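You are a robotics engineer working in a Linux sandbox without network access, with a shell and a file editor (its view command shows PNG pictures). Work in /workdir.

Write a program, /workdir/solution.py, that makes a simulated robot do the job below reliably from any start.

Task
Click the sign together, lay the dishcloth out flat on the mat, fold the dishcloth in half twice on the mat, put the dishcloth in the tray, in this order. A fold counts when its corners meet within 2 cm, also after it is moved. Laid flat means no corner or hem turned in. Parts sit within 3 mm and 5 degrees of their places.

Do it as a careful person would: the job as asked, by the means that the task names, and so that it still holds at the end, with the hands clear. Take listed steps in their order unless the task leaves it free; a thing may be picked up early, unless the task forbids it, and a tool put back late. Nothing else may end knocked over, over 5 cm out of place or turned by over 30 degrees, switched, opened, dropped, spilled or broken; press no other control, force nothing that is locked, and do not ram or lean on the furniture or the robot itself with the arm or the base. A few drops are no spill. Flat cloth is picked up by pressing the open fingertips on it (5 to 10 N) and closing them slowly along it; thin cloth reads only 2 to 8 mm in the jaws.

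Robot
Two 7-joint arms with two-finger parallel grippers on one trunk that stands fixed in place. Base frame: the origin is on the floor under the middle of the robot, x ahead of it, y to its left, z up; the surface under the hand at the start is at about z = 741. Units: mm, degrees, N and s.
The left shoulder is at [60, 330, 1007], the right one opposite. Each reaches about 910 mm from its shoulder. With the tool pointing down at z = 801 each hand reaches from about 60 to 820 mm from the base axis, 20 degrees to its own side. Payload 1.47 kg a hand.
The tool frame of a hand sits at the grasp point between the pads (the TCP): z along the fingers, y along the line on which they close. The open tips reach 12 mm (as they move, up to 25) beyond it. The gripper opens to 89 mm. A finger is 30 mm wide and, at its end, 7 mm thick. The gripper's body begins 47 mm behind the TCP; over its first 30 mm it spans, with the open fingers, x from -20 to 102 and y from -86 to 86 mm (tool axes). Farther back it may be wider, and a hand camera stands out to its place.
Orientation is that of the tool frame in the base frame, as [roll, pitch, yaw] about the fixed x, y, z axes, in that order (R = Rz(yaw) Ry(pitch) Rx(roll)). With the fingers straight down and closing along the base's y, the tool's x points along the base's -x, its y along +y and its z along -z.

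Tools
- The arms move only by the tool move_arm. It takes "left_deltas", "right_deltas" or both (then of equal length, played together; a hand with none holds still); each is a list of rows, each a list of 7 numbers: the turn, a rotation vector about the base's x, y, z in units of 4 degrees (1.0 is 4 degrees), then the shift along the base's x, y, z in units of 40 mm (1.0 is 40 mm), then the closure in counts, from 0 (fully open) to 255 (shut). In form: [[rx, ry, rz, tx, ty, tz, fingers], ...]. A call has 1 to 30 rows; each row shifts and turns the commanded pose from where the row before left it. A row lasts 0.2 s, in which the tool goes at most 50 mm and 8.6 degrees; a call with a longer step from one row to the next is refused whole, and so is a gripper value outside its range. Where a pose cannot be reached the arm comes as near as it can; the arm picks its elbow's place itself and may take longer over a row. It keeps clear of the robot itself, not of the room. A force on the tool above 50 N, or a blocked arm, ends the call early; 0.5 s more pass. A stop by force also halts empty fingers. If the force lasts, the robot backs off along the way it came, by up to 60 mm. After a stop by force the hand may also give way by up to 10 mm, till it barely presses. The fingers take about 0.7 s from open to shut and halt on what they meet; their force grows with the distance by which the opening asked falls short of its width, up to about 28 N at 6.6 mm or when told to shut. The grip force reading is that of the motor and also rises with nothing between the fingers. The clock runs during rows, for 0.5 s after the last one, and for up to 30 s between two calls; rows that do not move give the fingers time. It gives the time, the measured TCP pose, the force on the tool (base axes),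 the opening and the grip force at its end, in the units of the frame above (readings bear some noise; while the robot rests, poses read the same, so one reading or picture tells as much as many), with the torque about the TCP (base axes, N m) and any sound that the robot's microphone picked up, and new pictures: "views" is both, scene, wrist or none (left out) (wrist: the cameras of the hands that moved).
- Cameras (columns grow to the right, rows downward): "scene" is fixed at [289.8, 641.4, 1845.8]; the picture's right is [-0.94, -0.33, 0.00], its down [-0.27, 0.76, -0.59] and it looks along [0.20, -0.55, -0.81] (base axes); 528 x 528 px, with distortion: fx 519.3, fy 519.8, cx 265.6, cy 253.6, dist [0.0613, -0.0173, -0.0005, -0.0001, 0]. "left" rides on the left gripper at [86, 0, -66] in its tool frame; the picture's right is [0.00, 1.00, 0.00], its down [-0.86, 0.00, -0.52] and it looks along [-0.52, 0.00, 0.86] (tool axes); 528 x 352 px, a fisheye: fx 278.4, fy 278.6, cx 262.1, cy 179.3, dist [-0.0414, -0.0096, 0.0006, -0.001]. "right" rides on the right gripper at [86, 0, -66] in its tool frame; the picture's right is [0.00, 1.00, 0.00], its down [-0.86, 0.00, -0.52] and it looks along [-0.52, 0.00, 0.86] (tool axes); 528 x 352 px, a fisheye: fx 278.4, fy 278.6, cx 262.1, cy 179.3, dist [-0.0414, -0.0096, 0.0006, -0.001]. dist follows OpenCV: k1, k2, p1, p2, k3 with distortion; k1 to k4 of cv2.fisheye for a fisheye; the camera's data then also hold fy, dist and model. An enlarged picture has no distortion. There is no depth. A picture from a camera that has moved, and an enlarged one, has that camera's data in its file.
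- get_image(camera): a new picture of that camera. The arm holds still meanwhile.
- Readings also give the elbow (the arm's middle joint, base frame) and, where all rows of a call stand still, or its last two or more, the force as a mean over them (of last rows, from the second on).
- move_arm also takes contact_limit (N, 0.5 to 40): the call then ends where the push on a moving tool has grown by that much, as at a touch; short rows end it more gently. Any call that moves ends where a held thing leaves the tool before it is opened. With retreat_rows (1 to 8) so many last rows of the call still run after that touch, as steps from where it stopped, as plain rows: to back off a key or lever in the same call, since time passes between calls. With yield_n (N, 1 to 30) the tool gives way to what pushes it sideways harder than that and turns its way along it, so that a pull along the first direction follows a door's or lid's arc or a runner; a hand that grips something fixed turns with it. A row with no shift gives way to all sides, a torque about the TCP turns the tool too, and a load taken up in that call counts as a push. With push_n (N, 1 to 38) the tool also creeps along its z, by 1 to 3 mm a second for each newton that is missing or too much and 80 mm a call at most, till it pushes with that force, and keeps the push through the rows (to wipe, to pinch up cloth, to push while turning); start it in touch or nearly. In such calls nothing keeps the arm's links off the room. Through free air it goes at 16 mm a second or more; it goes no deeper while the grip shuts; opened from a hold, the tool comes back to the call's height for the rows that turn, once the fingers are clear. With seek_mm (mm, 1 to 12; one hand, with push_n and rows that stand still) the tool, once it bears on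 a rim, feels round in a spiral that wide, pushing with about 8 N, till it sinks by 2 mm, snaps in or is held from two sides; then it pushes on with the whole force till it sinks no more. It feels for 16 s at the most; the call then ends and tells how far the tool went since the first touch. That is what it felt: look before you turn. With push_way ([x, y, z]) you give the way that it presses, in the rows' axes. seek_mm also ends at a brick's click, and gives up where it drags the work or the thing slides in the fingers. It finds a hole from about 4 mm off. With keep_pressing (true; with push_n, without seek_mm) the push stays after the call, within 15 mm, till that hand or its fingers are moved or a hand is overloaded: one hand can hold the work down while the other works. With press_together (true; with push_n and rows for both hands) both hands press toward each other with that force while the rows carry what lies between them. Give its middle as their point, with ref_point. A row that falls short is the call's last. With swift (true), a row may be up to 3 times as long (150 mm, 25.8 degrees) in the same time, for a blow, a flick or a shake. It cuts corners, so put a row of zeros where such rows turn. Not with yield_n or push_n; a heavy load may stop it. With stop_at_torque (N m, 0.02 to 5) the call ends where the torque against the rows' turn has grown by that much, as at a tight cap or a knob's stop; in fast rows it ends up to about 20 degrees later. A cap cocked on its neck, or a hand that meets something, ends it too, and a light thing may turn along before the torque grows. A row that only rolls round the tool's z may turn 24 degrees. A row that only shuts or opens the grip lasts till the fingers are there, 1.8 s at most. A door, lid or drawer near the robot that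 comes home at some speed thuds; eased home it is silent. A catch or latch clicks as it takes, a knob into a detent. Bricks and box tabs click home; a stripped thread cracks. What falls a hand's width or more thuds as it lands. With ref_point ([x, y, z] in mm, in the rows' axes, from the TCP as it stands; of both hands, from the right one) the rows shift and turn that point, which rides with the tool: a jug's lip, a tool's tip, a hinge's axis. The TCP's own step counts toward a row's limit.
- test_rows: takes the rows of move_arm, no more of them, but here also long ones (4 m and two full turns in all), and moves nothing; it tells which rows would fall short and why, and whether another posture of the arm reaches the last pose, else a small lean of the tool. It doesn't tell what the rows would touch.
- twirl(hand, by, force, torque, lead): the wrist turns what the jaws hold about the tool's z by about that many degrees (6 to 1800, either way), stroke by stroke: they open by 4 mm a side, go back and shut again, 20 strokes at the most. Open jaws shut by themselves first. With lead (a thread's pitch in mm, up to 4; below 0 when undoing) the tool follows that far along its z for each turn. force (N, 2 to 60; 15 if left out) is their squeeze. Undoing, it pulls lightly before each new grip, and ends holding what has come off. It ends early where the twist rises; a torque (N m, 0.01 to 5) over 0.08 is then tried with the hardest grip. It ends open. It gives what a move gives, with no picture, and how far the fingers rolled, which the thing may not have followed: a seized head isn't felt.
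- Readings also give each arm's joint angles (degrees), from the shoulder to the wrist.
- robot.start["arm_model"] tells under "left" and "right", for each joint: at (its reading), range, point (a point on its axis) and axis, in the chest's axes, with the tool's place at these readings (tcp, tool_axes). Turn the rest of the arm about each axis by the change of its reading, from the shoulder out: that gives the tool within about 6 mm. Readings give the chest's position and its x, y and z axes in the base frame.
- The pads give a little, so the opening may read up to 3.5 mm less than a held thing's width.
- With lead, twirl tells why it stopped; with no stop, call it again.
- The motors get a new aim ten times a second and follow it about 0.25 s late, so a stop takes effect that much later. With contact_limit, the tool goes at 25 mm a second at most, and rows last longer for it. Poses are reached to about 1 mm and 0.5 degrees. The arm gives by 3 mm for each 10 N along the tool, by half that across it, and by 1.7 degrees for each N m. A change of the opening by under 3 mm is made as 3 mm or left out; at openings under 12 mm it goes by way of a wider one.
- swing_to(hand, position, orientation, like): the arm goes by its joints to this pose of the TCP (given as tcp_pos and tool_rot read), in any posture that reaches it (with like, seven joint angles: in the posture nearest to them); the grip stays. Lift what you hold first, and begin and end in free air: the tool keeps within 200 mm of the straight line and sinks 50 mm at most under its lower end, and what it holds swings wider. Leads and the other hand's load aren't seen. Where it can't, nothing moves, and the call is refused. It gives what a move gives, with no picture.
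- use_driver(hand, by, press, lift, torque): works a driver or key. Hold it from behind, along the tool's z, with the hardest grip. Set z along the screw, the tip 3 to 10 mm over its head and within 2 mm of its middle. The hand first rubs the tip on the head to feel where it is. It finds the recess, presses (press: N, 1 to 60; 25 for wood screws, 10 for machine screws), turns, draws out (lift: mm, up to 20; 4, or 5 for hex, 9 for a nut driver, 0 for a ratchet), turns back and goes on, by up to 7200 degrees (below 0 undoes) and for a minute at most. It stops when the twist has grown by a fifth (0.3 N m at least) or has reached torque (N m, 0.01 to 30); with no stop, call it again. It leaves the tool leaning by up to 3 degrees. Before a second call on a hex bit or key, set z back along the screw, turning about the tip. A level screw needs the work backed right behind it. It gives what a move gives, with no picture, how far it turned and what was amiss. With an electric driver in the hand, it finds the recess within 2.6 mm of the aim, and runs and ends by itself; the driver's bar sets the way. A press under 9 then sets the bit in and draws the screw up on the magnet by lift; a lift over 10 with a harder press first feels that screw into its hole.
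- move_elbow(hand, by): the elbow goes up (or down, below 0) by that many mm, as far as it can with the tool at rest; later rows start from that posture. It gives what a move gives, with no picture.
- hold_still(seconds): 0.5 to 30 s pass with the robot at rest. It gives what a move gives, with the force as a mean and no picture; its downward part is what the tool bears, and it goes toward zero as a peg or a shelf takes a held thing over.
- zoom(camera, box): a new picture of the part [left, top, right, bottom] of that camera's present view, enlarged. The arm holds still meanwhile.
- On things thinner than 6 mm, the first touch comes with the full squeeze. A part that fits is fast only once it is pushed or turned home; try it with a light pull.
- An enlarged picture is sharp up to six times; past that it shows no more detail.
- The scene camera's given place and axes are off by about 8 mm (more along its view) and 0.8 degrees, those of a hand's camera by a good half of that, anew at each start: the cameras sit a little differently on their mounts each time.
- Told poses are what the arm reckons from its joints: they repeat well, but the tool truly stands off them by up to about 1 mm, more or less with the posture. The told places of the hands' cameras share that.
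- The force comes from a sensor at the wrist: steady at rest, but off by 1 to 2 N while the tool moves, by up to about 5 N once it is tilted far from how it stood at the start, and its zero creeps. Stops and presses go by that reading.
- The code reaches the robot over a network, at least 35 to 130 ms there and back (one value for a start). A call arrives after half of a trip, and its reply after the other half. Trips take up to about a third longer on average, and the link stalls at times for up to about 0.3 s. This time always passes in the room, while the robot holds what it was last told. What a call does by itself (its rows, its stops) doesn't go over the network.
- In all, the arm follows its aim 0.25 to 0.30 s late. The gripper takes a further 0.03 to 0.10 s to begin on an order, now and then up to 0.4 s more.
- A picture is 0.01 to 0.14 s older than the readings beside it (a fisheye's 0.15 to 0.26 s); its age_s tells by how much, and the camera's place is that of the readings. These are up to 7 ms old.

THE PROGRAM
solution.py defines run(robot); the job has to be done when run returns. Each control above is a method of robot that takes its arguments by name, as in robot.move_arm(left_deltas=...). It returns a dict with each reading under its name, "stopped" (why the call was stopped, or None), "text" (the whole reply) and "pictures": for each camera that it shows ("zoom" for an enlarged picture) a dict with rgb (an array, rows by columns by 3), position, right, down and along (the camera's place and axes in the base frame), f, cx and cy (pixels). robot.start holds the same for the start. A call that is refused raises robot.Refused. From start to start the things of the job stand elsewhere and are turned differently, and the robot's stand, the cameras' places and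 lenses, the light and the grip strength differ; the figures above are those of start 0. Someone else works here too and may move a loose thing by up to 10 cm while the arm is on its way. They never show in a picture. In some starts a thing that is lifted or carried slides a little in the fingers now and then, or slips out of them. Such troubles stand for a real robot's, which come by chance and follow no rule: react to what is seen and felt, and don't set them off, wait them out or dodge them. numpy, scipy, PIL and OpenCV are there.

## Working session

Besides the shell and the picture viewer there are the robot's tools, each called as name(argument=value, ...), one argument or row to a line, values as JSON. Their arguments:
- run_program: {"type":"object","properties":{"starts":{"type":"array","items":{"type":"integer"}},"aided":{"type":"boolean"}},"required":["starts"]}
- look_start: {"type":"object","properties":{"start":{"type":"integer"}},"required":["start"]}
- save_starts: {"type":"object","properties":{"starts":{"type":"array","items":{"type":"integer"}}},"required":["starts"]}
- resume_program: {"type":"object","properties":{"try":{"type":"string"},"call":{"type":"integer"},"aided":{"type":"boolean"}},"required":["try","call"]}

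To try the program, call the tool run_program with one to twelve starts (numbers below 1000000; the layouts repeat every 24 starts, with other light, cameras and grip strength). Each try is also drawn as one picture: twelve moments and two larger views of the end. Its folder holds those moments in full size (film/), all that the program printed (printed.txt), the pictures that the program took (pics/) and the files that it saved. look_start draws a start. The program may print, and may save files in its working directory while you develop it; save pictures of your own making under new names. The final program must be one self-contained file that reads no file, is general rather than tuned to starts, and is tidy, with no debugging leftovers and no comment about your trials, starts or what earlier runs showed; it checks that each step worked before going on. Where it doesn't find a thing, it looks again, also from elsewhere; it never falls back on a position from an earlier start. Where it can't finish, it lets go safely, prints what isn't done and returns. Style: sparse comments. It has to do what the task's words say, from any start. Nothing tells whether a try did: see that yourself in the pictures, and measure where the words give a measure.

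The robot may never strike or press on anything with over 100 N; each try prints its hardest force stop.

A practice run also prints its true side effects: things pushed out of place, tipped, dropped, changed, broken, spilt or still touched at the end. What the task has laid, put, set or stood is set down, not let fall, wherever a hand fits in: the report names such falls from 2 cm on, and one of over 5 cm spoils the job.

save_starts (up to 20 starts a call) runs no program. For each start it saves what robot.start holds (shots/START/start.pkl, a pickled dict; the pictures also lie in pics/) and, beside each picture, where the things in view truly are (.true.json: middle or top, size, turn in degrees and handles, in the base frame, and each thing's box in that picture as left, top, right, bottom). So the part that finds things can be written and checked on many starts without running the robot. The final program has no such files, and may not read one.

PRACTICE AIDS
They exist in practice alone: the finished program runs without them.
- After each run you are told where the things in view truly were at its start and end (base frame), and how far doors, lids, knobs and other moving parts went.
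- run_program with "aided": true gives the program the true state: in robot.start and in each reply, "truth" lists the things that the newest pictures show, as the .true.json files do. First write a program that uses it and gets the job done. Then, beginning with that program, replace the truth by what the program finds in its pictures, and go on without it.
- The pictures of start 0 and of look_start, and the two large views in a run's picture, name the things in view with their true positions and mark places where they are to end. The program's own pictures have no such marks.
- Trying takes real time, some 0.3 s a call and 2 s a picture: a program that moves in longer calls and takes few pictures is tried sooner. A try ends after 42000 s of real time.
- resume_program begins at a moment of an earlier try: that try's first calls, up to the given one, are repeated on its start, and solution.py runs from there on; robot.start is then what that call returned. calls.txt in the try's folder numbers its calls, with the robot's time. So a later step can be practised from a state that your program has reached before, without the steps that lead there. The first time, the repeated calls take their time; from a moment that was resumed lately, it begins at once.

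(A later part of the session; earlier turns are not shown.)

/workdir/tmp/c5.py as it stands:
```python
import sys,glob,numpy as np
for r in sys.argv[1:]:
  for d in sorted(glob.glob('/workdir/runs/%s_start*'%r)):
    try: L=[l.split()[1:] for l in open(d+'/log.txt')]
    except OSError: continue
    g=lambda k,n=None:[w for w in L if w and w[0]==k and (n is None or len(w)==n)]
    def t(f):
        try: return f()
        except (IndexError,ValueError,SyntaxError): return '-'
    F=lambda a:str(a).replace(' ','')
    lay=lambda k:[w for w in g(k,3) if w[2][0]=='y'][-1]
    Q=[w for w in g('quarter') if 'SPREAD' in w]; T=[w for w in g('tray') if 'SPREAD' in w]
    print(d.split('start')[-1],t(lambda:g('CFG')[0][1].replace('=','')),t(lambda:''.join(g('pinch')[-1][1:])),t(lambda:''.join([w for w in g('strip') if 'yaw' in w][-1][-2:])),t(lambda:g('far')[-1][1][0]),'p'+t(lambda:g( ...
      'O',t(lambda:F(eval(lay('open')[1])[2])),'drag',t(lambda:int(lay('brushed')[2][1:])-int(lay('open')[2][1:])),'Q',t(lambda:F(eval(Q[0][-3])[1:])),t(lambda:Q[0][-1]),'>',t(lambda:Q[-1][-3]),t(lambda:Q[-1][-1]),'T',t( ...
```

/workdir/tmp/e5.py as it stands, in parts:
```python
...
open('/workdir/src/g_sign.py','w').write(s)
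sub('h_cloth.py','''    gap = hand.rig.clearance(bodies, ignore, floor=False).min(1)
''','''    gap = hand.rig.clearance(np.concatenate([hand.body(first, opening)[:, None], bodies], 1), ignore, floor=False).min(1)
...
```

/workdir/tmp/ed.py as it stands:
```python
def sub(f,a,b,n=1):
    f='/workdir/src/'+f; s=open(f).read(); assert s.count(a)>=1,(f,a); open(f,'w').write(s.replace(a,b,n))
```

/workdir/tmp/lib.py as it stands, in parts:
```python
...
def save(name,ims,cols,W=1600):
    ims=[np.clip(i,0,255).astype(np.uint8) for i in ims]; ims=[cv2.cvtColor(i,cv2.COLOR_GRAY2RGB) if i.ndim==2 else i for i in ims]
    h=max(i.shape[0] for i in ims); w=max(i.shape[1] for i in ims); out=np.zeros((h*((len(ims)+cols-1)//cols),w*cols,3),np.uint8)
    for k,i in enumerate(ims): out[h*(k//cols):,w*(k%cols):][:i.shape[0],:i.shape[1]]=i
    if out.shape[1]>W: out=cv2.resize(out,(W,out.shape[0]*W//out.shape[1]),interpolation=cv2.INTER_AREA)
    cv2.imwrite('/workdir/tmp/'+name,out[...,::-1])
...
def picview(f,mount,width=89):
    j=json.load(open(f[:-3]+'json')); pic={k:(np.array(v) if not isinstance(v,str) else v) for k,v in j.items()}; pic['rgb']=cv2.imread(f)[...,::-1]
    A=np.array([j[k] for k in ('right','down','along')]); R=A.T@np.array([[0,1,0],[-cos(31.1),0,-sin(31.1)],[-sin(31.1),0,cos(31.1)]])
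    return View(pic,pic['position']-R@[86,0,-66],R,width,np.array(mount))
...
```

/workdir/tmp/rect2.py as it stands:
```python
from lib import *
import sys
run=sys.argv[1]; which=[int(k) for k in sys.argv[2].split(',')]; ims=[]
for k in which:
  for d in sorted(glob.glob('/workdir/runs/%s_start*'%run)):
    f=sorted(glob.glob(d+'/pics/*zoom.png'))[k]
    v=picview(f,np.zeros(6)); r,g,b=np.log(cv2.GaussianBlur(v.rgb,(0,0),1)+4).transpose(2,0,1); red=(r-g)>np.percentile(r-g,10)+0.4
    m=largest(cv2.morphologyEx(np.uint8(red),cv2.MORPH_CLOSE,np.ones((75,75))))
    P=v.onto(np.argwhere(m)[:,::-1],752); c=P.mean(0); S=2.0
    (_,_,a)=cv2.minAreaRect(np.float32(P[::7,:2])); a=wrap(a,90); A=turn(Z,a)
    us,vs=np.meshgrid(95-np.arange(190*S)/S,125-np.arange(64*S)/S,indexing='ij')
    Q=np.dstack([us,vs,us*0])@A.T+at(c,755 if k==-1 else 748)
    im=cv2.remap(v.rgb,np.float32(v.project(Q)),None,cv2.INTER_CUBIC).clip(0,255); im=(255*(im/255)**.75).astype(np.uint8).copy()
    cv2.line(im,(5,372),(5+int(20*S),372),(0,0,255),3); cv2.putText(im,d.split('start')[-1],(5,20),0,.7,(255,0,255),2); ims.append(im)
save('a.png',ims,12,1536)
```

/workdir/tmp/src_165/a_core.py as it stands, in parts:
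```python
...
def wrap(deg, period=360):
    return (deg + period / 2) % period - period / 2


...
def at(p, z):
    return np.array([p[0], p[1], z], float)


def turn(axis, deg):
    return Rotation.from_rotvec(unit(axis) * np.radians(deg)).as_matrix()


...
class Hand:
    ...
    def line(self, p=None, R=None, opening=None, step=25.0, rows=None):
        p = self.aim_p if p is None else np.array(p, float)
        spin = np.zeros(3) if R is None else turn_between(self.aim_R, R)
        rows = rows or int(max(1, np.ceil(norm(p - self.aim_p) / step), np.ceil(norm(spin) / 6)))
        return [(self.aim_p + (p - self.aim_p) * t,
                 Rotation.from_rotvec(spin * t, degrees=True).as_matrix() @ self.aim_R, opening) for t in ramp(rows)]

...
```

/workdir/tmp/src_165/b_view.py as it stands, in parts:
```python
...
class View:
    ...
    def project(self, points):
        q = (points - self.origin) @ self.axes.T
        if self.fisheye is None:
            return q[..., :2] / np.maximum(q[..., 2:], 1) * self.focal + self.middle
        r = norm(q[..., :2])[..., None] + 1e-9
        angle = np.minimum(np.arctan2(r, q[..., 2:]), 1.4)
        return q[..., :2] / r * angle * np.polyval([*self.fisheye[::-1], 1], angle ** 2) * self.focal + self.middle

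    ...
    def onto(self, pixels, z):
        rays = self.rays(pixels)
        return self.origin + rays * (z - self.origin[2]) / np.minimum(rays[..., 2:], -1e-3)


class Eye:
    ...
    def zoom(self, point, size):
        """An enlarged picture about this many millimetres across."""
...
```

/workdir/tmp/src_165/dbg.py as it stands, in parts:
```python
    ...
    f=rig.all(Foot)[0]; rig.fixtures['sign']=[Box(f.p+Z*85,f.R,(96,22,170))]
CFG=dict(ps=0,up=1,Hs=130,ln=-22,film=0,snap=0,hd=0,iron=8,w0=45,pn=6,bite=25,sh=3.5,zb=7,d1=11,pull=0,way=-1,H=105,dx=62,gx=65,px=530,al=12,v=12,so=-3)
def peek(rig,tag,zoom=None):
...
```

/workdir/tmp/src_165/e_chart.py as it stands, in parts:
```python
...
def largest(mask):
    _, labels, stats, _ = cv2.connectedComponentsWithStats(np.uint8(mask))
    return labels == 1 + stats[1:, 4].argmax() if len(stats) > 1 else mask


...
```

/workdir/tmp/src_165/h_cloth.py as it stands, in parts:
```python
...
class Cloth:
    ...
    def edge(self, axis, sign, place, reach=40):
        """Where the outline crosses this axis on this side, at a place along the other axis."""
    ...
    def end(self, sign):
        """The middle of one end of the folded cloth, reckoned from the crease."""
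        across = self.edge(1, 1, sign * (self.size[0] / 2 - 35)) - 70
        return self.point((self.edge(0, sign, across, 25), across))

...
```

```bash
cd /workdir && rm -f tmp/a.png && cd tmp && cat > big.py <<'E'
from lib import *
import sys
run=sys.argv[1]; which=[int(k) for k in sys.argv[2].split(',')]; starts=sys.argv[3].split(','); ims=[]
for k in which:
  for s in starts:
    f=sorted(glob.glob('/workdir/runs/%s_start%s/pics/*zoom.png'%(run,s)))[k]
    v=picview(f,np.zeros(6)); r,g,b=np.log(cv2.GaussianBlur(v.rgb,(0,0),1)+4).transpose(2,0,1); red=(r-g)>np.percentile(r-g,10)+0.4
    m=largest(cv2.morphologyEx(np.uint8(red),cv2.MORPH_CLOSE,np.ones((75,75))))
    P=v.onto(np.argwhere(m)[:,::-1],752); c=P.mean(0); S=1.55
    (_,_,a)=cv2.minAreaRect(np.float32(P[::7,:2])); a=wrap(a,90); A=turn(Z,a)
    us,vs=np.meshgrid(95-np.arange(190*S)/S,125-np.arange(245*S)/S,indexing='ij')
    Q=np.dstack([us,vs,us*0])@A.T+at(c,755 if k==-1 else 748)
    im=cv2.remap(v.rgb,np.float32(v.project(Q)),None,cv2.INTER_CUBIC).clip(0,255); im=(255*(im/255)**.75).astype(np.uint8).copy()
    cv2.line(im,(5,288),(5+int(20*S),288),(0,0,255),3); cv2.putText(im,s,(5,20),0,.7,(255,0,255),2); ims.append(im)
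save('a.png',ims,len(starts),380*len(starts))
E
python3 big.py 164 -2,-1 77,83,89,94
```

```text
(no output)
```

View /workdir/tmp/a.png

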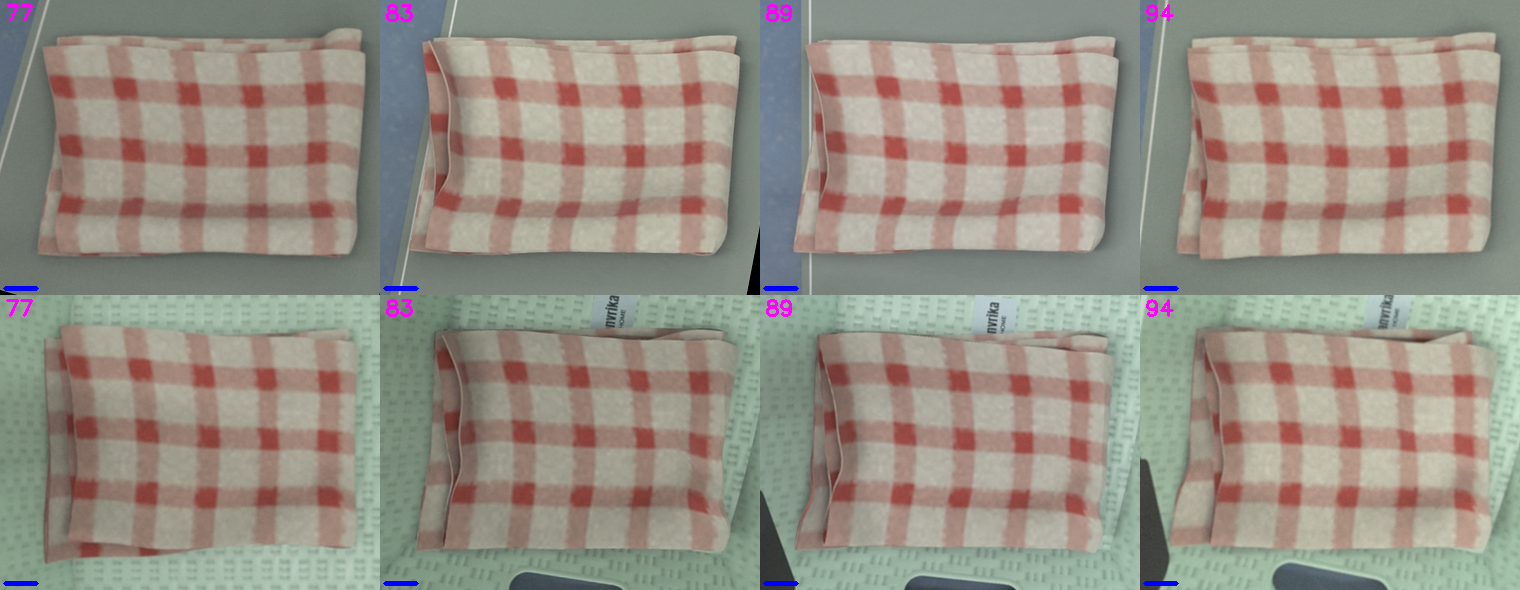

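```bash
cd /workdir/tmp && python3 - <<'E'
from ed import sub
sub('h_cloth.py',"across = self.edge(1, 1, sign * (self.size[0] / 2 - 35)) - 70","across = self.edge(1, 1, sign * (self.size[0] / 2 - 35)) - CFG['a']")
sub('dbg.py',"CFG=dict(ps=0,","CFG=dict(a=70,")
E
cd /workdir; cat > dev/cfgs.txt <<'E'
76 a=47
77 a=47
78 a=47
79 a=47
83 a=47
94 a=47
* a=58
E
./mk.sh e69
```

```text
(no output)
```

run_program(
  starts=[76,77,78,79,83,94,80,82,85,89,95,72],
  aided=true,
)

```text
start 76: the program ran to its end; ended at 317 s after 174 calls; force stops 0; side effects: none; picture: runs/166_start76/film.png
truly, at the start (base frame, mm): card frame middle [619.0, -209.0, 769.0], turned 18.0 degrees; offer card middle [644.0, 78.0, 778.0], turned -92.0 degrees; header clip middle [706.0, 148.0, 755.0], turned 96.0 degrees; sign post middle [659.0, -328.0, 749.0], turned 115.0 degrees; sign post middle [742.0, -320.0, 749.0], turned -153.0 degrees; dishcloth middle [402.0, 270.0, 739.0], its own corners [[249.0, 472.0, 741.0], [223.0, 204.0, 671.0], [547.0, 77.0, 742.0], [631.0, 345.0, 741.0]], 100% lying open; mat top [440.0, -150.0, 741.0], turned -90.0 degrees; show tray top [490.0, -585.0, 744.0], turned -92.0 degrees
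truly, at the end (base frame, mm): card frame middle [619.0, -209.0, 769.0], turned 18.0 degrees; offer card middle [644.0, 78.0, 778.0], turned -92.0 degrees; header clip middle [706.0, 148.0, 755.0], turned 96.0 degrees; sign post middle [659.0, -328.0, 749.0], turned 115.0 degrees; sign post middle [742.0, -320.0, 749.0], turned -153.0 degrees; dishcloth middle [432.0, -566.0, 751.0], its own corners [[509.0, -477.0, 759.0], [502.0, -472.0, 764.0], [500.0, -478.0, 752.0], [503.0, -486.0, 745.0]], 25% lying open; mat top [440.0, -150.0, 741.0], turned -90.0 degrees; show tray top [490.0, -585.0, 744.0], turned -92.0 degrees; tray middle [490.0, -585.0, 771.0], turned -92.0 degrees

start 77: the program ran to its end; ended at 288 s after 160 calls; force stops 0; side effects: none; picture: runs/166_start77/film.png
truly, at the start (base frame, mm): card frame middle [683.0, -55.0, 768.0], turned -178.0 degrees; offer card middle [697.0, 162.0, 778.0], turned -103.0 degrees; header clip middle [634.0, 251.0, 755.0], turned 95.0 degrees; sign post middle [738.0, -223.0, 749.0], turned 125.0 degrees; sign post middle [677.0, -166.0, 749.0], turned -86.0 degrees; dishcloth middle [400.0, 307.0, 739.0], its own corners [[221.0, 406.0, 675.0], [227.0, 132.0, 738.0], [622.0, 213.0, 741.0], [561.0, 488.0, 741.0]], 100% lying open; mat top [440.0, -50.0, 741.0], turned -90.0 degrees; show tray top [524.0, -487.0, 744.0], turned -81.0 degrees; sign foot middle [665.0, 50.0, 752.0], turned -90.0 degrees; card block middle [696.0, 162.0, 750.0], turned -103.0 degrees; tray middle [524.0, -487.0, 771.0], turned -81.0 degrees
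truly, at the end (base frame, mm): card frame middle [683.0, -55.0, 768.0], turned -178.0 degrees; offer card middle [697.0, 162.0, 778.0], turned -103.0 degrees; header clip middle [634.0, 251.0, 755.0], turned 95.0 degrees; sign post middle [738.0, -223.0, 749.0], turned 125.0 degrees; sign post middle [677.0, -166.0, 749.0], turned -86.0 degrees; dishcloth middle [509.0, -474.0, 750.0], its own corners [[555.0, -374.0, 759.0], [544.0, -372.0, 765.0], [548.0, -367.0, 769.0], [553.0, -371.0, 759.0]], 27% lying open; mat top [440.0, -50.0, 741.0], turned -90.0 degrees; show tray top [524.0, -487.0, 744.0], turned -81.0 degrees; tray middle [524.0, -487.0, 771.0], turned -81.0 degrees

start 78: the program ran to its end; ended at 299 s after 158 calls; force stops 0; side effects: none; picture: runs/166_start78/film.png
truly, at the start (base frame, mm): card frame middle [730.0, -184.0, 768.0], turned 11.0 degrees; offer card middle [705.0, 273.0, 778.0], turned -88.0 degrees; header clip middle [632.0, 271.0, 755.0], turned 58.0 degrees; sign post middle [732.0, 163.0, 749.0], turned -108.0 degrees; sign post middle [698.0, 32.0, 749.0], turned -12.0 degrees; dishcloth middle [421.0, 375.0, 740.0], its own corners [[241.0, 553.0, 741.0], [213.0, 275.0, 709.0], [593.0, 205.0, 742.0], [638.0, 483.0, 741.0]], 100% lying open; mat top [440.0, 50.0, 741.0], turned -90.0 degrees; show tray top [475.0, -394.0, 744.0], turned -90.0 degrees; tray middle [475.0, -394.0, 771.0], turned -90.0 degrees; sign foot middle [665.0, 150.0, 752.0], turned -90.0 degrees; card block middle [703.0, 273.0, 750.0], turned -88.0 degrees
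truly, at the end (base frame, mm): card frame middle [730.0, -184.0, 768.0], turned 11.0 degrees; offer card middle [705.0, 273.0, 778.0], turned -88.0 degrees; header clip middle [632.0, 271.0, 755.0], turned 58.0 degrees; sign post middle [732.0, 163.0, 749.0], turned -108.0 degrees; sign post middle [698.0, 32.0, 749.0], turned -12.0 degrees; dishcloth middle [448.0, -382.0, 750.0], its own corners [[513.0, -286.0, 756.0], [513.0, -287.0, 754.0], [515.0, -286.0, 753.0], [517.0, -290.0, 747.0]], 25% lying open; mat top [440.0, 50.0, 741.0], turned -90.0 degrees; show tray top [475.0, -394.0, 744.0], turned -90.0 degrees; tray middle [475.0, -394.0, 771.0], turned -90.0 degrees

start 79: the program ran to its end; ended at 295 s after 159 calls; force stops 0; side effects: none; picture: runs/166_start79/film.png
truly, at the start (base frame, mm): card frame middle [712.0, -244.0, 768.0], turned 175.0 degrees; offer card middle [581.0, 219.0, 778.0], turned -60.0 degrees; header clip middle [592.0, 334.0, 755.0], turned -137.0 degrees; sign post middle [651.0, -147.0, 749.0], turned -98.0 degrees; sign post middle [597.0, -94.0, 749.0], turned 95.0 degrees; dishcloth middle [361.0, 337.0, 739.0], its own corners [[212.0, 542.0, 741.0], [173.0, 276.0, 679.0], [502.0, 141.0, 742.0], [592.0, 407.0, 741.0]], 100% lying open; mat top [390.0, -50.0, 741.0], turned -90.0 degrees; show tray top [499.0, -434.0, 744.0], turned -95.0 degrees; card block middle [579.0, 218.0, 750.0], turned -60.0 degrees; sign foot middle [615.0, 50.0, 752.0], turned -90.0 degrees; leaflet middle [812.0, 90.0, 873.0], turned -90.0 degrees
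truly, at the end (base frame, mm): card frame middle [712.0, -244.0, 768.0], turned 175.0 degrees; offer card middle [581.0, 219.0, 778.0], turned -60.0 degrees; header clip middle [585.0, 335.0, 755.0], turned -144.0 degrees; sign post middle [651.0, -147.0, 749.0], turned -98.0 degrees; sign post middle [597.0, -94.0, 749.0], turned 95.0 degrees; dishcloth middle [433.0, -416.0, 751.0], its own corners [[496.0, -323.0, 762.0], [493.0, -323.0, 760.0], [498.0, -323.0, 759.0], [501.0, -326.0, 755.0]], 26% lying open; mat top [390.0, -50.0, 741.0], turned -90.0 degrees; show tray top [499.0, -434.0, 744.0], turned -95.0 degrees; tray middle [499.0, -434.0, 771.0], turned -95.0 degrees

start 83: the program ran to its end; ended at 306 s after 167 calls; force stops 0; side effects: none; picture: runs/166_start83/film.png
truly, at the start (base frame, mm): card frame middle [715.0, -44.0, 768.0], turned 104.0 degrees; offer card middle [625.0, 317.0, 778.0], turned -119.0 degrees; header clip middle [758.0, 407.0, 755.0], turned -20.0 degrees; sign post middle [694.0, -169.0, 749.0], turned -71.0 degrees; sign post middle [615.0, 53.0, 750.0], turned -17.0 degrees; dishcloth middle [400.0, 460.0, 739.0], its own corners [[233.0, 651.0, 740.0], [225.0, 379.0, 673.0], [556.0, 276.0, 742.0], [623.0, 549.0, 741.0]], 99% lying open; mat top [440.0, 50.0, 741.0], turned -90.0 degrees; show tray top [565.0, -367.0, 744.0], turned -94.0 degrees; card block middle [623.0, 318.0, 750.0], turned -119.0 degrees; tray middle [565.0, -367.0, 771.0], turned -94.0 degrees; sign foot middle [665.0, 150.0, 752.0], turned -90.0 degrees
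truly, at the end (base frame, mm): card frame middle [715.0, -44.0, 768.0], turned 104.0 degrees; offer card middle [625.0, 317.0, 778.0], turned -119.0 degrees; header clip middle [758.0, 407.0, 755.0], turned -20.0 degrees; sign post middle [694.0, -169.0, 749.0], turned -71.0 degrees; sign post middle [615.0, 53.0, 750.0], turned -17.0 degrees; dishcloth middle [494.0, -357.0, 750.0], its own corners [[550.0, -255.0, 760.0], [551.0, -258.0, 754.0], [552.0, -259.0, 752.0], [557.0, -267.0, 745.0]], 26% lying open; mat top [440.0, 50.0, 741.0], turned -90.0 degrees; show tray top [565.0, -367.0, 744.0], turned -94.0 degrees; tray middle [565.0, -367.0, 771.0], turned -94.0 degrees; stock carton middle [870.0, -470.0, 795.0], turned -90.0 degrees

start 94: the program ran to its end; ended at 303 s after 162 calls; force stops 0; side effects: none; picture: runs/166_start94/film.png
truly, at the start (base frame, mm): card frame middle [702.0, -204.0, 768.0], turned -170.0 degrees; offer card middle [639.0, 302.0, 778.0], turned -62.0 degrees; header clip middle [679.0, 409.0, 755.0], turned 107.0 degrees; sign post middle [761.0, -99.0, 749.0], turned -139.0 degrees; sign post middle [645.0, -81.0, 749.0], turned -127.0 degrees; dishcloth middle [405.0, 338.0, 739.0], its own corners [[227.0, 515.0, 731.0], [223.0, 237.0, 686.0], [576.0, 168.0, 742.0], [620.0, 446.0, 741.0]], 100% lying open; mat top [440.0, 0.0, 741.0], turned -90.0 degrees; show tray top [540.0, -423.0, 744.0], turned -98.0 degrees; card block middle [637.0, 301.0, 750.0], turned -62.0 degrees; tray middle [540.0, -423.0, 771.0], turned -98.0 degrees; sign foot middle [665.0, 100.0, 752.0], turned -90.0 degrees
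truly, at the end (base frame, mm): card frame middle [702.0, -204.0, 768.0], turned -170.0 degrees; offer card middle [639.0, 302.0, 778.0], turned -62.0 degrees; header clip middle [679.0, 409.0, 755.0], turned 107.0 degrees; sign post middle [761.0, -99.0, 749.0], turned -139.0 degrees; sign post middle [645.0, -81.0, 749.0], turned -127.0 degrees; dishcloth middle [468.0, -402.0, 751.0], its own corners [[531.0, -309.0, 764.0], [525.0, -306.0, 767.0], [525.0, -306.0, 765.0], [529.0, -312.0, 754.0]], 26% lying open; mat top [440.0, 0.0, 741.0], turned -90.0 degrees; show tray top [540.0, -423.0, 744.0], turned -98.0 degrees; tray middle [540.0, -423.0, 771.0], turned -98.0 degrees

start 80: the program ran to its end; ended at 378 s after 197 calls; force stops 0; side effects: none; picture: runs/166_start80/film.png
truly, at the start (base frame, mm): card frame middle [684.0, -127.0, 768.0], turned -114.0 degrees; offer card middle [679.0, 257.0, 778.0], turned -88.0 degrees; header clip middle [702.0, 403.0, 755.0], turned 6.0 degrees; sign post middle [610.0, 261.0, 749.0], turned -27.0 degrees; sign post middle [803.0, -183.0, 749.0], turned 130.0 degrees; dishcloth middle [409.0, 314.0, 740.0], its own corners [[273.0, 526.0, 741.0], [222.0, 265.0, 677.0], [545.0, 121.0, 742.0], [633.0, 347.0, 741.0]], 97% lying open; mat top [440.0, 0.0, 741.0], turned -90.0 degrees; show tray top [522.0, -421.0, 744.0], turned -87.0 degrees; card block middle [677.0, 256.0, 750.0], turned -88.0 degrees; sign foot middle [665.0, 100.0, 752.0], turned -90.0 degrees; tray middle [522.0, -421.0, 771.0], turned -87.0 degrees
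truly, at the end (base frame, mm): card frame middle [684.0, -127.0, 768.0], turned -114.0 degrees; offer card middle [679.0, 257.0, 778.0], turned -88.0 degrees; header clip middle [702.0, 403.0, 755.0], turned 6.0 degrees; sign post middle [610.0, 261.0, 749.0], turned -27.0 degrees; sign post middle [803.0, -183.0, 749.0], turned 130.0 degrees; dishcloth middle [466.0, -412.0, 750.0], its own corners [[528.0, -316.0, 756.0], [529.0, -317.0, 753.0], [529.0, -313.0, 752.0], [530.0, -318.0, 745.0]], 27% lying open; mat top [440.0, 0.0, 741.0], turned -90.0 degrees; show tray top [522.0, -421.0, 744.0], turned -87.0 degrees; tray middle [522.0, -421.0, 771.0], turned -87.0 degrees

start 82: the program ran to its end; ended at 283 s after 158 calls; force stops 0; side effects: none; picture: runs/166_start82/film.png
truly, at the start (base frame, mm): card frame middle [700.0, -240.0, 768.0], turned -79.0 degrees; offer card middle [743.0, 162.0, 778.0], turned -100.0 degrees; header clip middle [721.0, 269.0, 755.0], turned -3.0 degrees; sign post middle [676.0, -98.0, 750.0], turned -20.0 degrees; sign post middle [767.0, -70.0, 749.0], turned 109.0 degrees; dishcloth middle [461.0, 312.0, 740.0], its own corners [[267.0, 431.0, 698.0], [274.0, 153.0, 736.0], [673.0, 198.0, 741.0], [637.0, 477.0, 741.0]], 100% lying open; mat top [490.0, -50.0, 741.0], turned -90.0 degrees; show tray top [592.0, -472.0, 744.0], turned -91.0 degrees; sign foot middle [715.0, 50.0, 752.0], turned -90.0 degrees
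truly, at the end (base frame, mm): card frame middle [700.0, -240.0, 768.0], turned -79.0 degrees; offer card middle [743.0, 162.0, 778.0], turned -100.0 degrees; header clip middle [721.0, 269.0, 755.0], turned -3.0 degrees; sign post middle [676.0, -98.0, 750.0], turned -20.0 degrees; sign post middle [767.0, -70.0, 749.0], turned 109.0 degrees; dishcloth middle [516.0, -457.0, 751.0], its own corners [[578.0, -363.0, 761.0], [578.0, -364.0, 759.0], [581.0, -362.0, 758.0], [582.0, -365.0, 752.0]], 26% lying open; mat top [490.0, -50.0, 741.0], turned -90.0 degrees; show tray top [592.0, -472.0, 744.0], turned -91.0 degrees; tray middle [592.0, -472.0, 771.0], turned -91.0 degrees

start 85: the program ran to its end; ended at 319 s after 169 calls; force stops 0; side effects: none; picture: runs/166_start85/film.png
truly, at the start (base frame, mm): card frame middle [709.0, -202.0, 768.0], turned -128.0 degrees; offer card middle [615.0, 223.0, 778.0], turned -64.0 degrees; header clip middle [547.0, 405.0, 755.0], turned 57.0 degrees; sign post middle [599.0, -66.0, 775.0], turned -109.0 degrees; sign post middle [591.0, -142.0, 749.0], turned -141.0 degrees; dishcloth middle [373.0, 349.0, 742.0], its own corners [[222.0, 549.0, 741.0], [165.0, 282.0, 697.0], [521.0, 160.0, 742.0], [585.0, 426.0, 751.0]], 100% lying open; mat top [390.0, -50.0, 741.0], turned -90.0 degrees; show tray top [501.0, -437.0, 744.0], turned -84.0 degrees; card block middle [613.0, 223.0, 750.0], turned -64.0 degrees; sign foot middle [615.0, 50.0, 752.0], turned -90.0 degrees; tray middle [501.0, -437.0, 771.0], turned -84.0 degrees; leaflet middle [774.0, 87.0, 873.0], turned -91.0 degrees
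truly, at the end (base frame, mm): card frame middle [709.0, -202.0, 768.0], turned -128.0 degrees; offer card middle [615.0, 223.0, 778.0], turned -64.0 degrees; header clip middle [547.0, 405.0, 755.0], turned 57.0 degrees; sign post middle [599.0, -66.0, 775.0], turned -109.0 degrees; sign post middle [591.0, -142.0, 749.0], turned -141.0 degrees; dishcloth middle [438.0, -430.0, 750.0], its own corners [[488.0, -329.0, 760.0], [489.0, -330.0, 758.0], [494.0, -327.0, 757.0], [495.0, -330.0, 752.0]], 27% lying open; mat top [390.0, -50.0, 741.0], turned -90.0 degrees; show tray top [501.0, -437.0, 744.0], turned -84.0 degrees; tray middle [501.0, -437.0, 771.0], turned -84.0 degrees

start 89: the program ran to its end; ended at 286 s after 155 calls; force stops 0; side effects: none; picture: runs/166_start89/film.png
truly, at the start (base frame, mm): card frame middle [640.0, -146.0, 769.0], turned -168.0 degrees; offer card middle [687.0, 216.0, 778.0], turned -70.0 degrees; header clip middle [716.0, 326.0, 755.0], turned -90.0 degrees; sign post middle [650.0, -49.0, 749.0], turned 162.0 degrees; sign post middle [723.0, -103.0, 749.0], turned -98.0 degrees; dishcloth middle [384.0, 328.0, 736.0], its own corners [[230.0, 485.0, 689.0], [228.0, 206.0, 674.0], [569.0, 178.0, 742.0], [584.0, 459.0, 741.0]], 92% lying open; mat top [440.0, 0.0, 741.0], turned -90.0 degrees; show tray top [495.0, -425.0, 744.0], turned -99.0 degrees; tray middle [495.0, -425.0, 771.0], turned -99.0 degrees; card block middle [686.0, 216.0, 750.0], turned -70.0 degrees; sign foot middle [665.0, 100.0, 752.0], turned -90.0 degrees; leaflet middle [860.0, 113.0, 873.0], turned -88.0 degrees; stock carton middle [870.0, -520.0, 795.0], turned -90.0 degrees
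truly, at the end (base frame, mm): card frame middle [640.0, -146.0, 769.0], turned -168.0 degrees; offer card middle [687.0, 216.0, 778.0], turned -70.0 degrees; header clip middle [716.0, 326.0, 755.0], turned -90.0 degrees; sign post middle [650.0, -49.0, 749.0], turned 162.0 degrees; sign post middle [723.0, -103.0, 749.0], turned -98.0 degrees; dishcloth middle [424.0, -404.0, 751.0], its own corners [[496.0, -315.0, 760.0], [495.0, -316.0, 758.0], [496.0, -315.0, 757.0], [497.0, -318.0, 751.0]], 26% lying open; mat top [440.0, 0.0, 741.0], turned -90.0 degrees; show tray top [495.0, -425.0, 744.0], turned -99.0 degrees; tray middle [495.0, -425.0, 772.0], turned -99.0 degrees

start 95: the program ran to its end; ended at 286 s after 156 calls; force stops 0; side effects: none; picture: runs/166_start95/film.png
truly, at the start (base frame, mm): card frame middle [769.0, -265.0, 768.0], turned -172.0 degrees; offer card middle [757.0, 193.0, 778.0], turned -61.0 degrees; header clip middle [639.0, 404.0, 755.0], turned -21.0 degrees; sign post middle [698.0, -104.0, 749.0], turned 169.0 degrees; sign post middle [768.0, 85.0, 749.0], turned 62.0 degrees; dishcloth middle [460.0, 263.0, 740.0], its own corners [[267.0, 393.0, 703.0], [269.0, 113.0, 731.0], [666.0, 141.0, 741.0], [633.0, 399.0, 772.0]], 100% lying open; mat top [490.0, -50.0, 741.0], turned -90.0 degrees; show tray top [537.0, -486.0, 744.0], turned -103.0 degrees; tray middle [537.0, -486.0, 771.0], turned -103.0 degrees; card block middle [756.0, 192.0, 750.0], turned -61.0 degrees; sign foot middle [715.0, 50.0, 752.0], turned -90.0 degrees
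truly, at the end (base frame, mm): card frame middle [769.0, -265.0, 768.0], turned -172.0 degrees; offer card middle [757.0, 193.0, 778.0], turned -61.0 degrees; header clip middle [639.0, 404.0, 755.0], turned -21.0 degrees; sign post middle [698.0, -104.0, 749.0], turned 169.0 degrees; sign post middle [768.0, 85.0, 749.0], turned 62.0 degrees; dishcloth middle [466.0, -458.0, 751.0], its own corners [[538.0, -373.0, 763.0], [536.0, -372.0, 762.0], [544.0, -373.0, 761.0], [545.0, -376.0, 755.0]], 26% lying open; mat top [490.0, -50.0, 741.0], turned -90.0 degrees; show tray top [537.0, -486.0, 744.0], turned -103.0 degrees; tray middle [537.0, -486.0, 772.0], turned -103.0 degrees

start 72: the program ran to its end; ended at 278 s after 153 calls; force stops 0; side effects: none; picture: runs/166_start72/film.png
truly, at the start (base frame, mm): card frame middle [678.0, -317.0, 769.0], turned -164.0 degrees; offer card middle [693.0, 149.0, 778.0], turned -87.0 degrees; header clip middle [689.0, 272.0, 755.0], turned 82.0 degrees; sign post middle [685.0, -209.0, 749.0], turned 176.0 degrees; sign post middle [670.0, -111.0, 749.0], turned 98.0 degrees; dishcloth middle [458.0, 253.0, 739.0], its own corners [[316.0, 462.0, 741.0], [273.0, 199.0, 674.0], [592.0, 52.0, 742.0], [691.0, 315.0, 741.0]], 100% lying open; mat top [490.0, -100.0, 741.0], turned -90.0 degrees; show tray top [545.0, -543.0, 744.0], turned -80.0 degrees
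truly, at the end (base frame, mm): card frame middle [678.0, -317.0, 769.0], turned -164.0 degrees; offer card middle [693.0, 149.0, 778.0], turned -87.0 degrees; header clip middle [689.0, 272.0, 755.0], turned 82.0 degrees; sign post middle [685.0, -211.0, 749.0], turned -94.0 degrees; sign post middle [670.0, -111.0, 749.0], turned 98.0 degrees; dishcloth middle [580.0, -527.0, 752.0], its own corners [[638.0, -429.0, 756.0], [632.0, -421.0, 757.0], [642.0, -435.0, 747.0], [643.0, -445.0, 745.0]], 25% lying open; mat top [490.0, -100.0, 741.0], turned -90.0 degrees; show tray top [545.0, -543.0, 744.0], turned -80.0 degrees; tray middle [545.0, -543.0, 771.0], turned -80.0 degrees
```

```bash
cd /workdir && python3 tmp/c5.py 166 | cut -c1-220; cd tmp; rm -f a.png; python3 rect2.py 166 -2,-1
```

```text
72 a58 [2.4,4.8] [0,-3][6,-6] r p0 sc 7/4 4/4 O [38,-5,22] drag 1 Q [[13,15,0],[30,12,5]] 33 > [[0,-4,-1],[13,14,0],[17,7,7]] 22 T [[0,-10,-2],[8,15,10],[3,6,9]] 29 m0.88
76 a47 [5.3,2.3] [0,-2][4,-6] r p3 sc 7/5 6/3 O [22,5,9] drag 2 Q [[3,10,-1],[13,17,2]] 25 > [[0,-3,-2],[4,10,-1],[3,8,2]] 14 T [[-4,-8,-7],[-1,6,12],[-9,2,7]] 24 m0.92
77 a47 [2.4,2.7] [0,-5][2,-7] r p0 sc 4/4 3/3 O [19,-7,4] drag 2 Q [[4,0,2],[14,4,3]] 18 > [[0,-5,-1],[4,0,2],[7,-2,4]] 9 T [[-4,-5,-10],[5,-4,-4],[-5,-8,-10]] 14 m0.92
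78 a47 [2.4,2.4] [-1,-5][4,-6] l p0 sc 6/6 4/4 O [5,4,4] drag 14 Q [[0,5,2],[3,6,3]] 12 > [[-1,-5,-1],[0,5,2],[-1,2,4]] 10 T [[-2,-4,-6],[2,-1,1],[2,0,3]] 11 m0.89
79 a47 [2.4,2.4] [-1,-2][5,-6] r p28 sc 8/6 3/3 O [8,1,4] drag 3 Q [[3,3,2],[11,11,3]] 19 > [[-1,-2,-1],[4,4,1],[2,6,3]] 10 T [[-3,-3,-4],[5,0,1],[2,0,3]] 10 m0.90
80 a58 [4.0,4.4] [1,-6][5,-7] r p0 sc 7/6 3/3 O [7,-1,12] drag 0 Q [[2,1,2],[7,0,10]] 14 > [[0,-6,-1],[1,0,2],[5,-1,9]] 12 T [[-1,-5,-7],[0,-4,1],[1,-3,4]] 11 m0.87
82 a58 [2.4,2.4] [-2,-4][4,-7] r p1 sc 8/6 7/3 O [10,-1,12] drag 3 Q [[3,1,1],[9,1,9]] 16 > [[-1,-5,-1],[4,1,1],[6,1,9]] 14 T [[-1,-3,-6],[3,-2,1],[3,-1,3]] 10 m0.88
83 a47 [5.3,2.5] [-2,-2][4,-8] l p0 sc 7/6 3/3 O [10,8,3] drag 21 Q [[0,9,1],[10,13,3]] 19 > [[-2,-2,-1],[0,9,1],[4,9,3]] 13 T [[-4,-8,-7],[1,1,2],[2,4,8]] 20 m0.84
85 a58 [4.4,2.3] [-2,-5][5,-7] r p18 sc 7/6 4/3 O [8,-1,12] drag 0 Q [[2,1,2],[8,1,11]] 17 > [[-2,-6,0],[3,1,2],[7,-1,10]] 15 T [[-1,-3,-5],[5,-2,1],[6,-1,3]] 11 m0.90
89 a58 [4.0,2.5] [-1,-3][4,-6] l p3 sc 8/7 3/3 O [9,1,14] drag 25 Q [[2,4,1],[8,4,11]] 16 > [[0,-4,-1],[2,3,1],[3,1,9]] 12 T [[-1,-3,-6],[1,-1,1],[0,0,3]] 10 m0.86
94 a47 [2.3,2.3] [0,-6][5,-7] r p0 sc 7/5 4/3 O [11,1,6] drag 2 Q [[1,4,1],[7,8,3]] 16 > [[1,-6,-1],[1,4,1],[1,2,3]] 10 T [[-4,-6,-11],[0,0,2],[-6,-3,-1]] 15 m0.87
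95 a58 [2.5,2.5] [0,-6][5,-6] r p4 sc 8/6 4/4 O [12,-4,13] drag 5 Q [[7,1,2],[12,-1,9]] 17 > [[0,-6,-1],[7,1,2],[10,0,8]] 15 T [[-1,-3,-6],[8,0,1],[6,-1,2]] 12 m0.89
```

View /workdir/tmp/a.png

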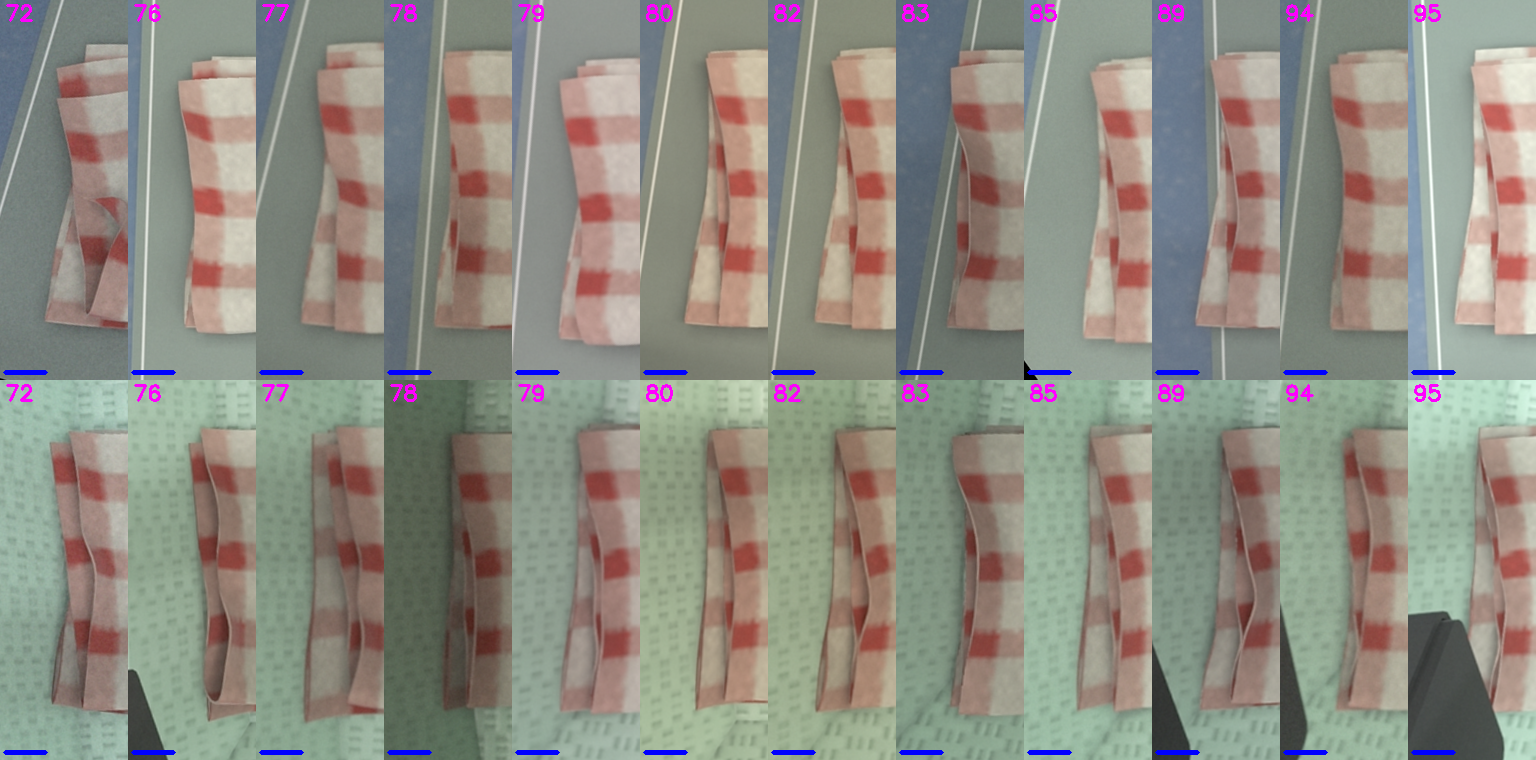

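```bash
cd /workdir; grep -n -A12 "^def walls" src/*.py; grep -n -A32 "    def shape" src/a_core.py | head -70; grep -h " way " runs/166_start*/log.txt | cut -c1-100
```

```text
src/e_chart.py:178:def walls(tray):
src/e_chart.py-179-    """The tray's flared walls, each in three bands."""
src/e_chart.py-180-    leans, boxes = np.array([45, 32]), []
src/e_chart.py-181-    for axis, sign, depth in itertools.product((0, 1), (1, -1), (11, 32, 53)):
src/e_chart.py-182-        half = tray.half[:2] - 1.5 - depth * sin(leans) / cos(leans)
src/e_chart.py-183-        boxes.append(Box(tray.centre + Z * (32 - depth) + tray.R[:, axis] * sign * half[axis], tray.R @ turn((Y, -X)[axis], sign * leans[axis]),
src/e_chart.py-184-                         np.where(np.arange(3) == axis, 6, (*(2 * half), 22 / cos(leans[axis])))))
src/e_chart.py-185-    return boxes
src/e_chart.py-186-
src/e_chart.py-187-
src/e_chart.py-188-def find_tray(rig, chart):
src/e_chart.py-189-    evidence = chart.layer("tray", 803) - chart.layer("table", 803) - chart.layer("mat", 803)
src/e_chart.py-190-    evidence -= chart.grid[..., 1] > rig.mat[0][1] - 150
333:    def shape(self, p, R, opening):
334-        balls = np.vstack([hand_shape(round(float(opening))), *([self.held.balls()] if self.held else [])])
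335-        centres = np.einsum("nij,kj->nki", np.reshape(R, (-1, 3, 3)), balls[:, :3]) + np.reshape(p, (-1, 1, 3))
336-        return np.concatenate([centres, np.broadcast_to(balls[:, 3:], (*centres.shape[:2], 1))], 2)
337-
338-    def body(self, q, opening):
339-        p, R = self.chain.forward(q)[:2]
340-        return np.concatenate([self.shape(p, R, opening), self.chain.links(q)], 1)
341-
342-    def room(self, q, opening, ignore=(), alone=False):
343-        """Least gap to the room and, unless that is going to make way, to the other arm in each posture."""
344-        mine = self.body(q, opening)
345-        if alone:
346-            return self.rig.clearance(mine, ignore)
347-        theirs = self.other.body(self.other.q[None], self.other.width)[0]
348-        large, theirs = mine[:, mine[0, :, 3] > 10], theirs[theirs[:, 3] > 10]
349-        apart = norm(large[:, :, None, :3] - theirs[:, :3]) - large[:, :, None, 3] - theirs[:, 3]
350-        return np.minimum(self.rig.clearance(mine, ignore), apart.min((1, 2)) - 30)
351-
352-    def routes(self, goal):
353-        """Ways to the goal in joint space: straight, with the arm raised, with the base turning apart, and by detours."""
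354-        start, base = self.q, np.arange(7) == 0
355-        ups = [np.array([0, -lift, 0, fold, 0, 0, 0.0]) for lift, fold in ((12, 0), (20, 15), (32, 20), (45, 35))]
356-        detours = (start + goal) / 2 + np.random.default_rng(0).normal(size=(80, 7)) * np.linspace(12, 40, 80)[:, None]
357-        vias = [[start + up, goal + up] for up in ups] + [[via] for via in (np.where(base, start, goal), np.where(base, goal, start), *detours)]
358-        return [[start, goal]] + [[start, *np.clip(via, *(self.chain.limits + [6, -6]).T), goal] for via in vias]
359-
360-    def route(self, goal):
361-        """The first way that keeps well clear, or else the clearest."""
362-        ends, best = self.room(np.array([self.q, goal]), self.width).min(), (-np.inf, None)
363-        for i, via in enumerate(self.routes(goal)):
364-            gap = self.room(polyline(via, 4), self.width).min()
365-            if gap > best[0]:
#127 way 15.1 [-0.03  0.21 -0.98] heading -81
#152 way 15.3 [ 0.01  0.21 -0.98] heading -93
#134 way 15.2 [-0.03  0.21 -0.98] heading -81
#133 way 15.2 [ 0.    0.21 -0.98] heading -90
#133 way 16.2 [-0.02  0.21 -0.98] heading -85
#173 way 16.4 [-0.01  0.21 -0.98] heading -88
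#131 way 15.2 [-0.01  0.21 -0.98] heading -88
#141 way 15.0 [-0.02  0.21 -0.98] heading -84
#144 way 16.4 [-0.02  0.21 -0.98] heading -84
#130 way 15.2 [ 0.01  0.21 -0.98] heading -94
#137 way 16.1 [-0.01  0.21 -0.98] heading -88
#131 way 15.1 [ 0.02  0.21 -0.98] heading -95
```

```bash
cd /workdir && rm -f tmp/a.png; python3 - <<'E'
import glob,cv2,numpy as np
ims=[cv2.imread(sorted(glob.glob('/workdir/runs/166_start%d/pics/*zoom.png'%s))[-1]) for s in (76,83,78)]
cv2.imwrite('tmp/a.png',np.hstack([cv2.resize(i,(480,480)) for i in ims]))
E
```

```text
(no output)
```

View /workdir/tmp/a.png

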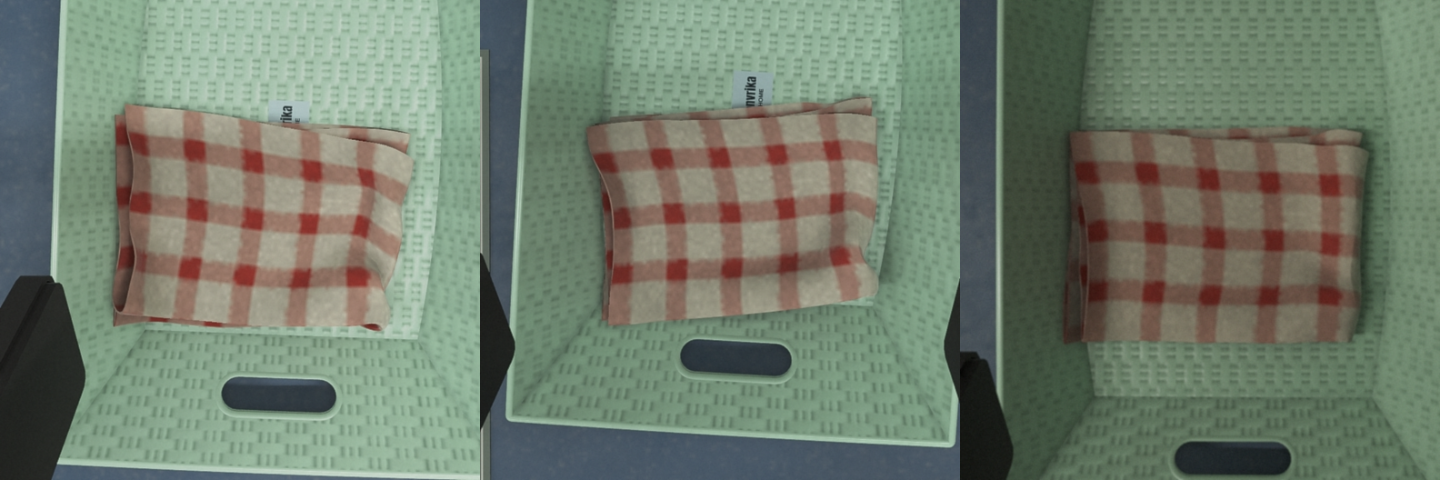

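```bash
cd /workdir && cat tmp/lib.py | head -30; ls runs/166_start77/pics | grep png | tr '\n' ' '; grep -E "strip|place|held" runs/166_start77/log.txt
```

```text
import glob,pickle
exec(''.join(open(f).read() for f in sorted(glob.glob('/workdir/src/[a-z]_*.py')))+open('/workdir/src/dbg.py').read())
class Fake:
    def __init__(s,n): s.start=pickle.load(open(f'/workdir/shots/{n}/start.pkl','rb'))
def survey(n):
    d=glob.glob(f'/workdir/runs/04[45]_start{n+24}/out.pkl')[0]; o=pickle.load(open(d,'rb'))
    T={}
    for t in o.pop('truth'): T.setdefault(t['name'],[]).append(t)
    return {k:View(*v) for k,v in o.items()},T
def save(name,ims,cols,W=1600):
    ims=[np.clip(i,0,255).astype(np.uint8) for i in ims]; ims=[cv2.cvtColor(i,cv2.COLOR_GRAY2RGB) if i.ndim==2 else i for i in ims]
    h=max(i.shape[0] for i in ims); w=max(i.shape[1] for i in ims); out=np.zeros((h*((len(ims)+cols-1)//cols),w*cols,3),np.uint8)
    for k,i in enumerate(ims): out[h*(k//cols):,w*(k%cols):][:i.shape[0],:i.shape[1]]=i
    if out.shape[1]>W: out=cv2.resize(out,(W,out.shape[0]*W//out.shape[1]),interpolation=cv2.INTER_AREA)
    cv2.imwrite('/workdir/tmp/'+name,out[...,::-1])
def closeups(n):
    o=pickle.load(open(f'/workdir/runs/046_start{n}/out.pkl','rb')); return {k:View(*v) for k,v in o.items()}
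def overlay(v,pieces,hidden=None,g=.6,sp=1.5):
    im=(255*(v.rgb/255)**g).astype(np.uint8).copy()
    pts,nr=outline(v,pieces,hidden or [],sp)
    for u in v.project(pts): cv2.circle(im,tuple((u*8).round().astype(int).tolist()),9,(255,255,0),-1,shift=3)
    return im
def dark(v): return -np.log(cv2.GaussianBlur(v.rgb[...,2],(0,0),.8)+12)
import json
def picview(f,mount,width=89):
    j=json.load(open(f[:-3]+'json')); pic={k:(np.array(v) if not isinstance(v,str) else v) for k,v in j.items()}; pic['rgb']=cv2.imread(f)[...,::-1]
    A=np.array([j[k] for k in ('right','down','along')]); R=A.T@np.array([[0,1,0],[-cos(31.1),0,-sin(31.1)],[-sin(31.1),0,cos(31.1)]])
    return View(pic,pic['position']-R@[86,0,-66],R,width,np.array(mount))
def unpack(t):
    pic=dict(t[0]); pic['rgb']=cv2.imdecode(pic['rgb'],1); return View(pic,*t[1:])
000_left.png 000_right.png 000_scene.png 006_left.png 015_right.png 016_scene.png 034_left.png 042_right.png 043_scene.png 046_right.png 050_right.png 079_left.png 086_right.png 087_scene.png 099_scene.png 101_right.png 103_scene.png 105_scene.png 107_scene.png 114_right.png 117_right.png 122_left.png 128_right.png 129_scene.png 130_zoom.png 153_left.png 160_right.png 161_scene.png 171_scene.png 176_scene.png 184_right.png 188_right.png 189_scene.png 190_zoom.png #40 place [30,0,0] 102
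#55 held [2.4, 2.7]
#69 strip [[36,207,1],[35,212,3],[120,-181,3],[119,-188,2]]
#69 strip m0.94 a1.00 yaw 102 B-T left,right [0,-5] [2,-7]
```

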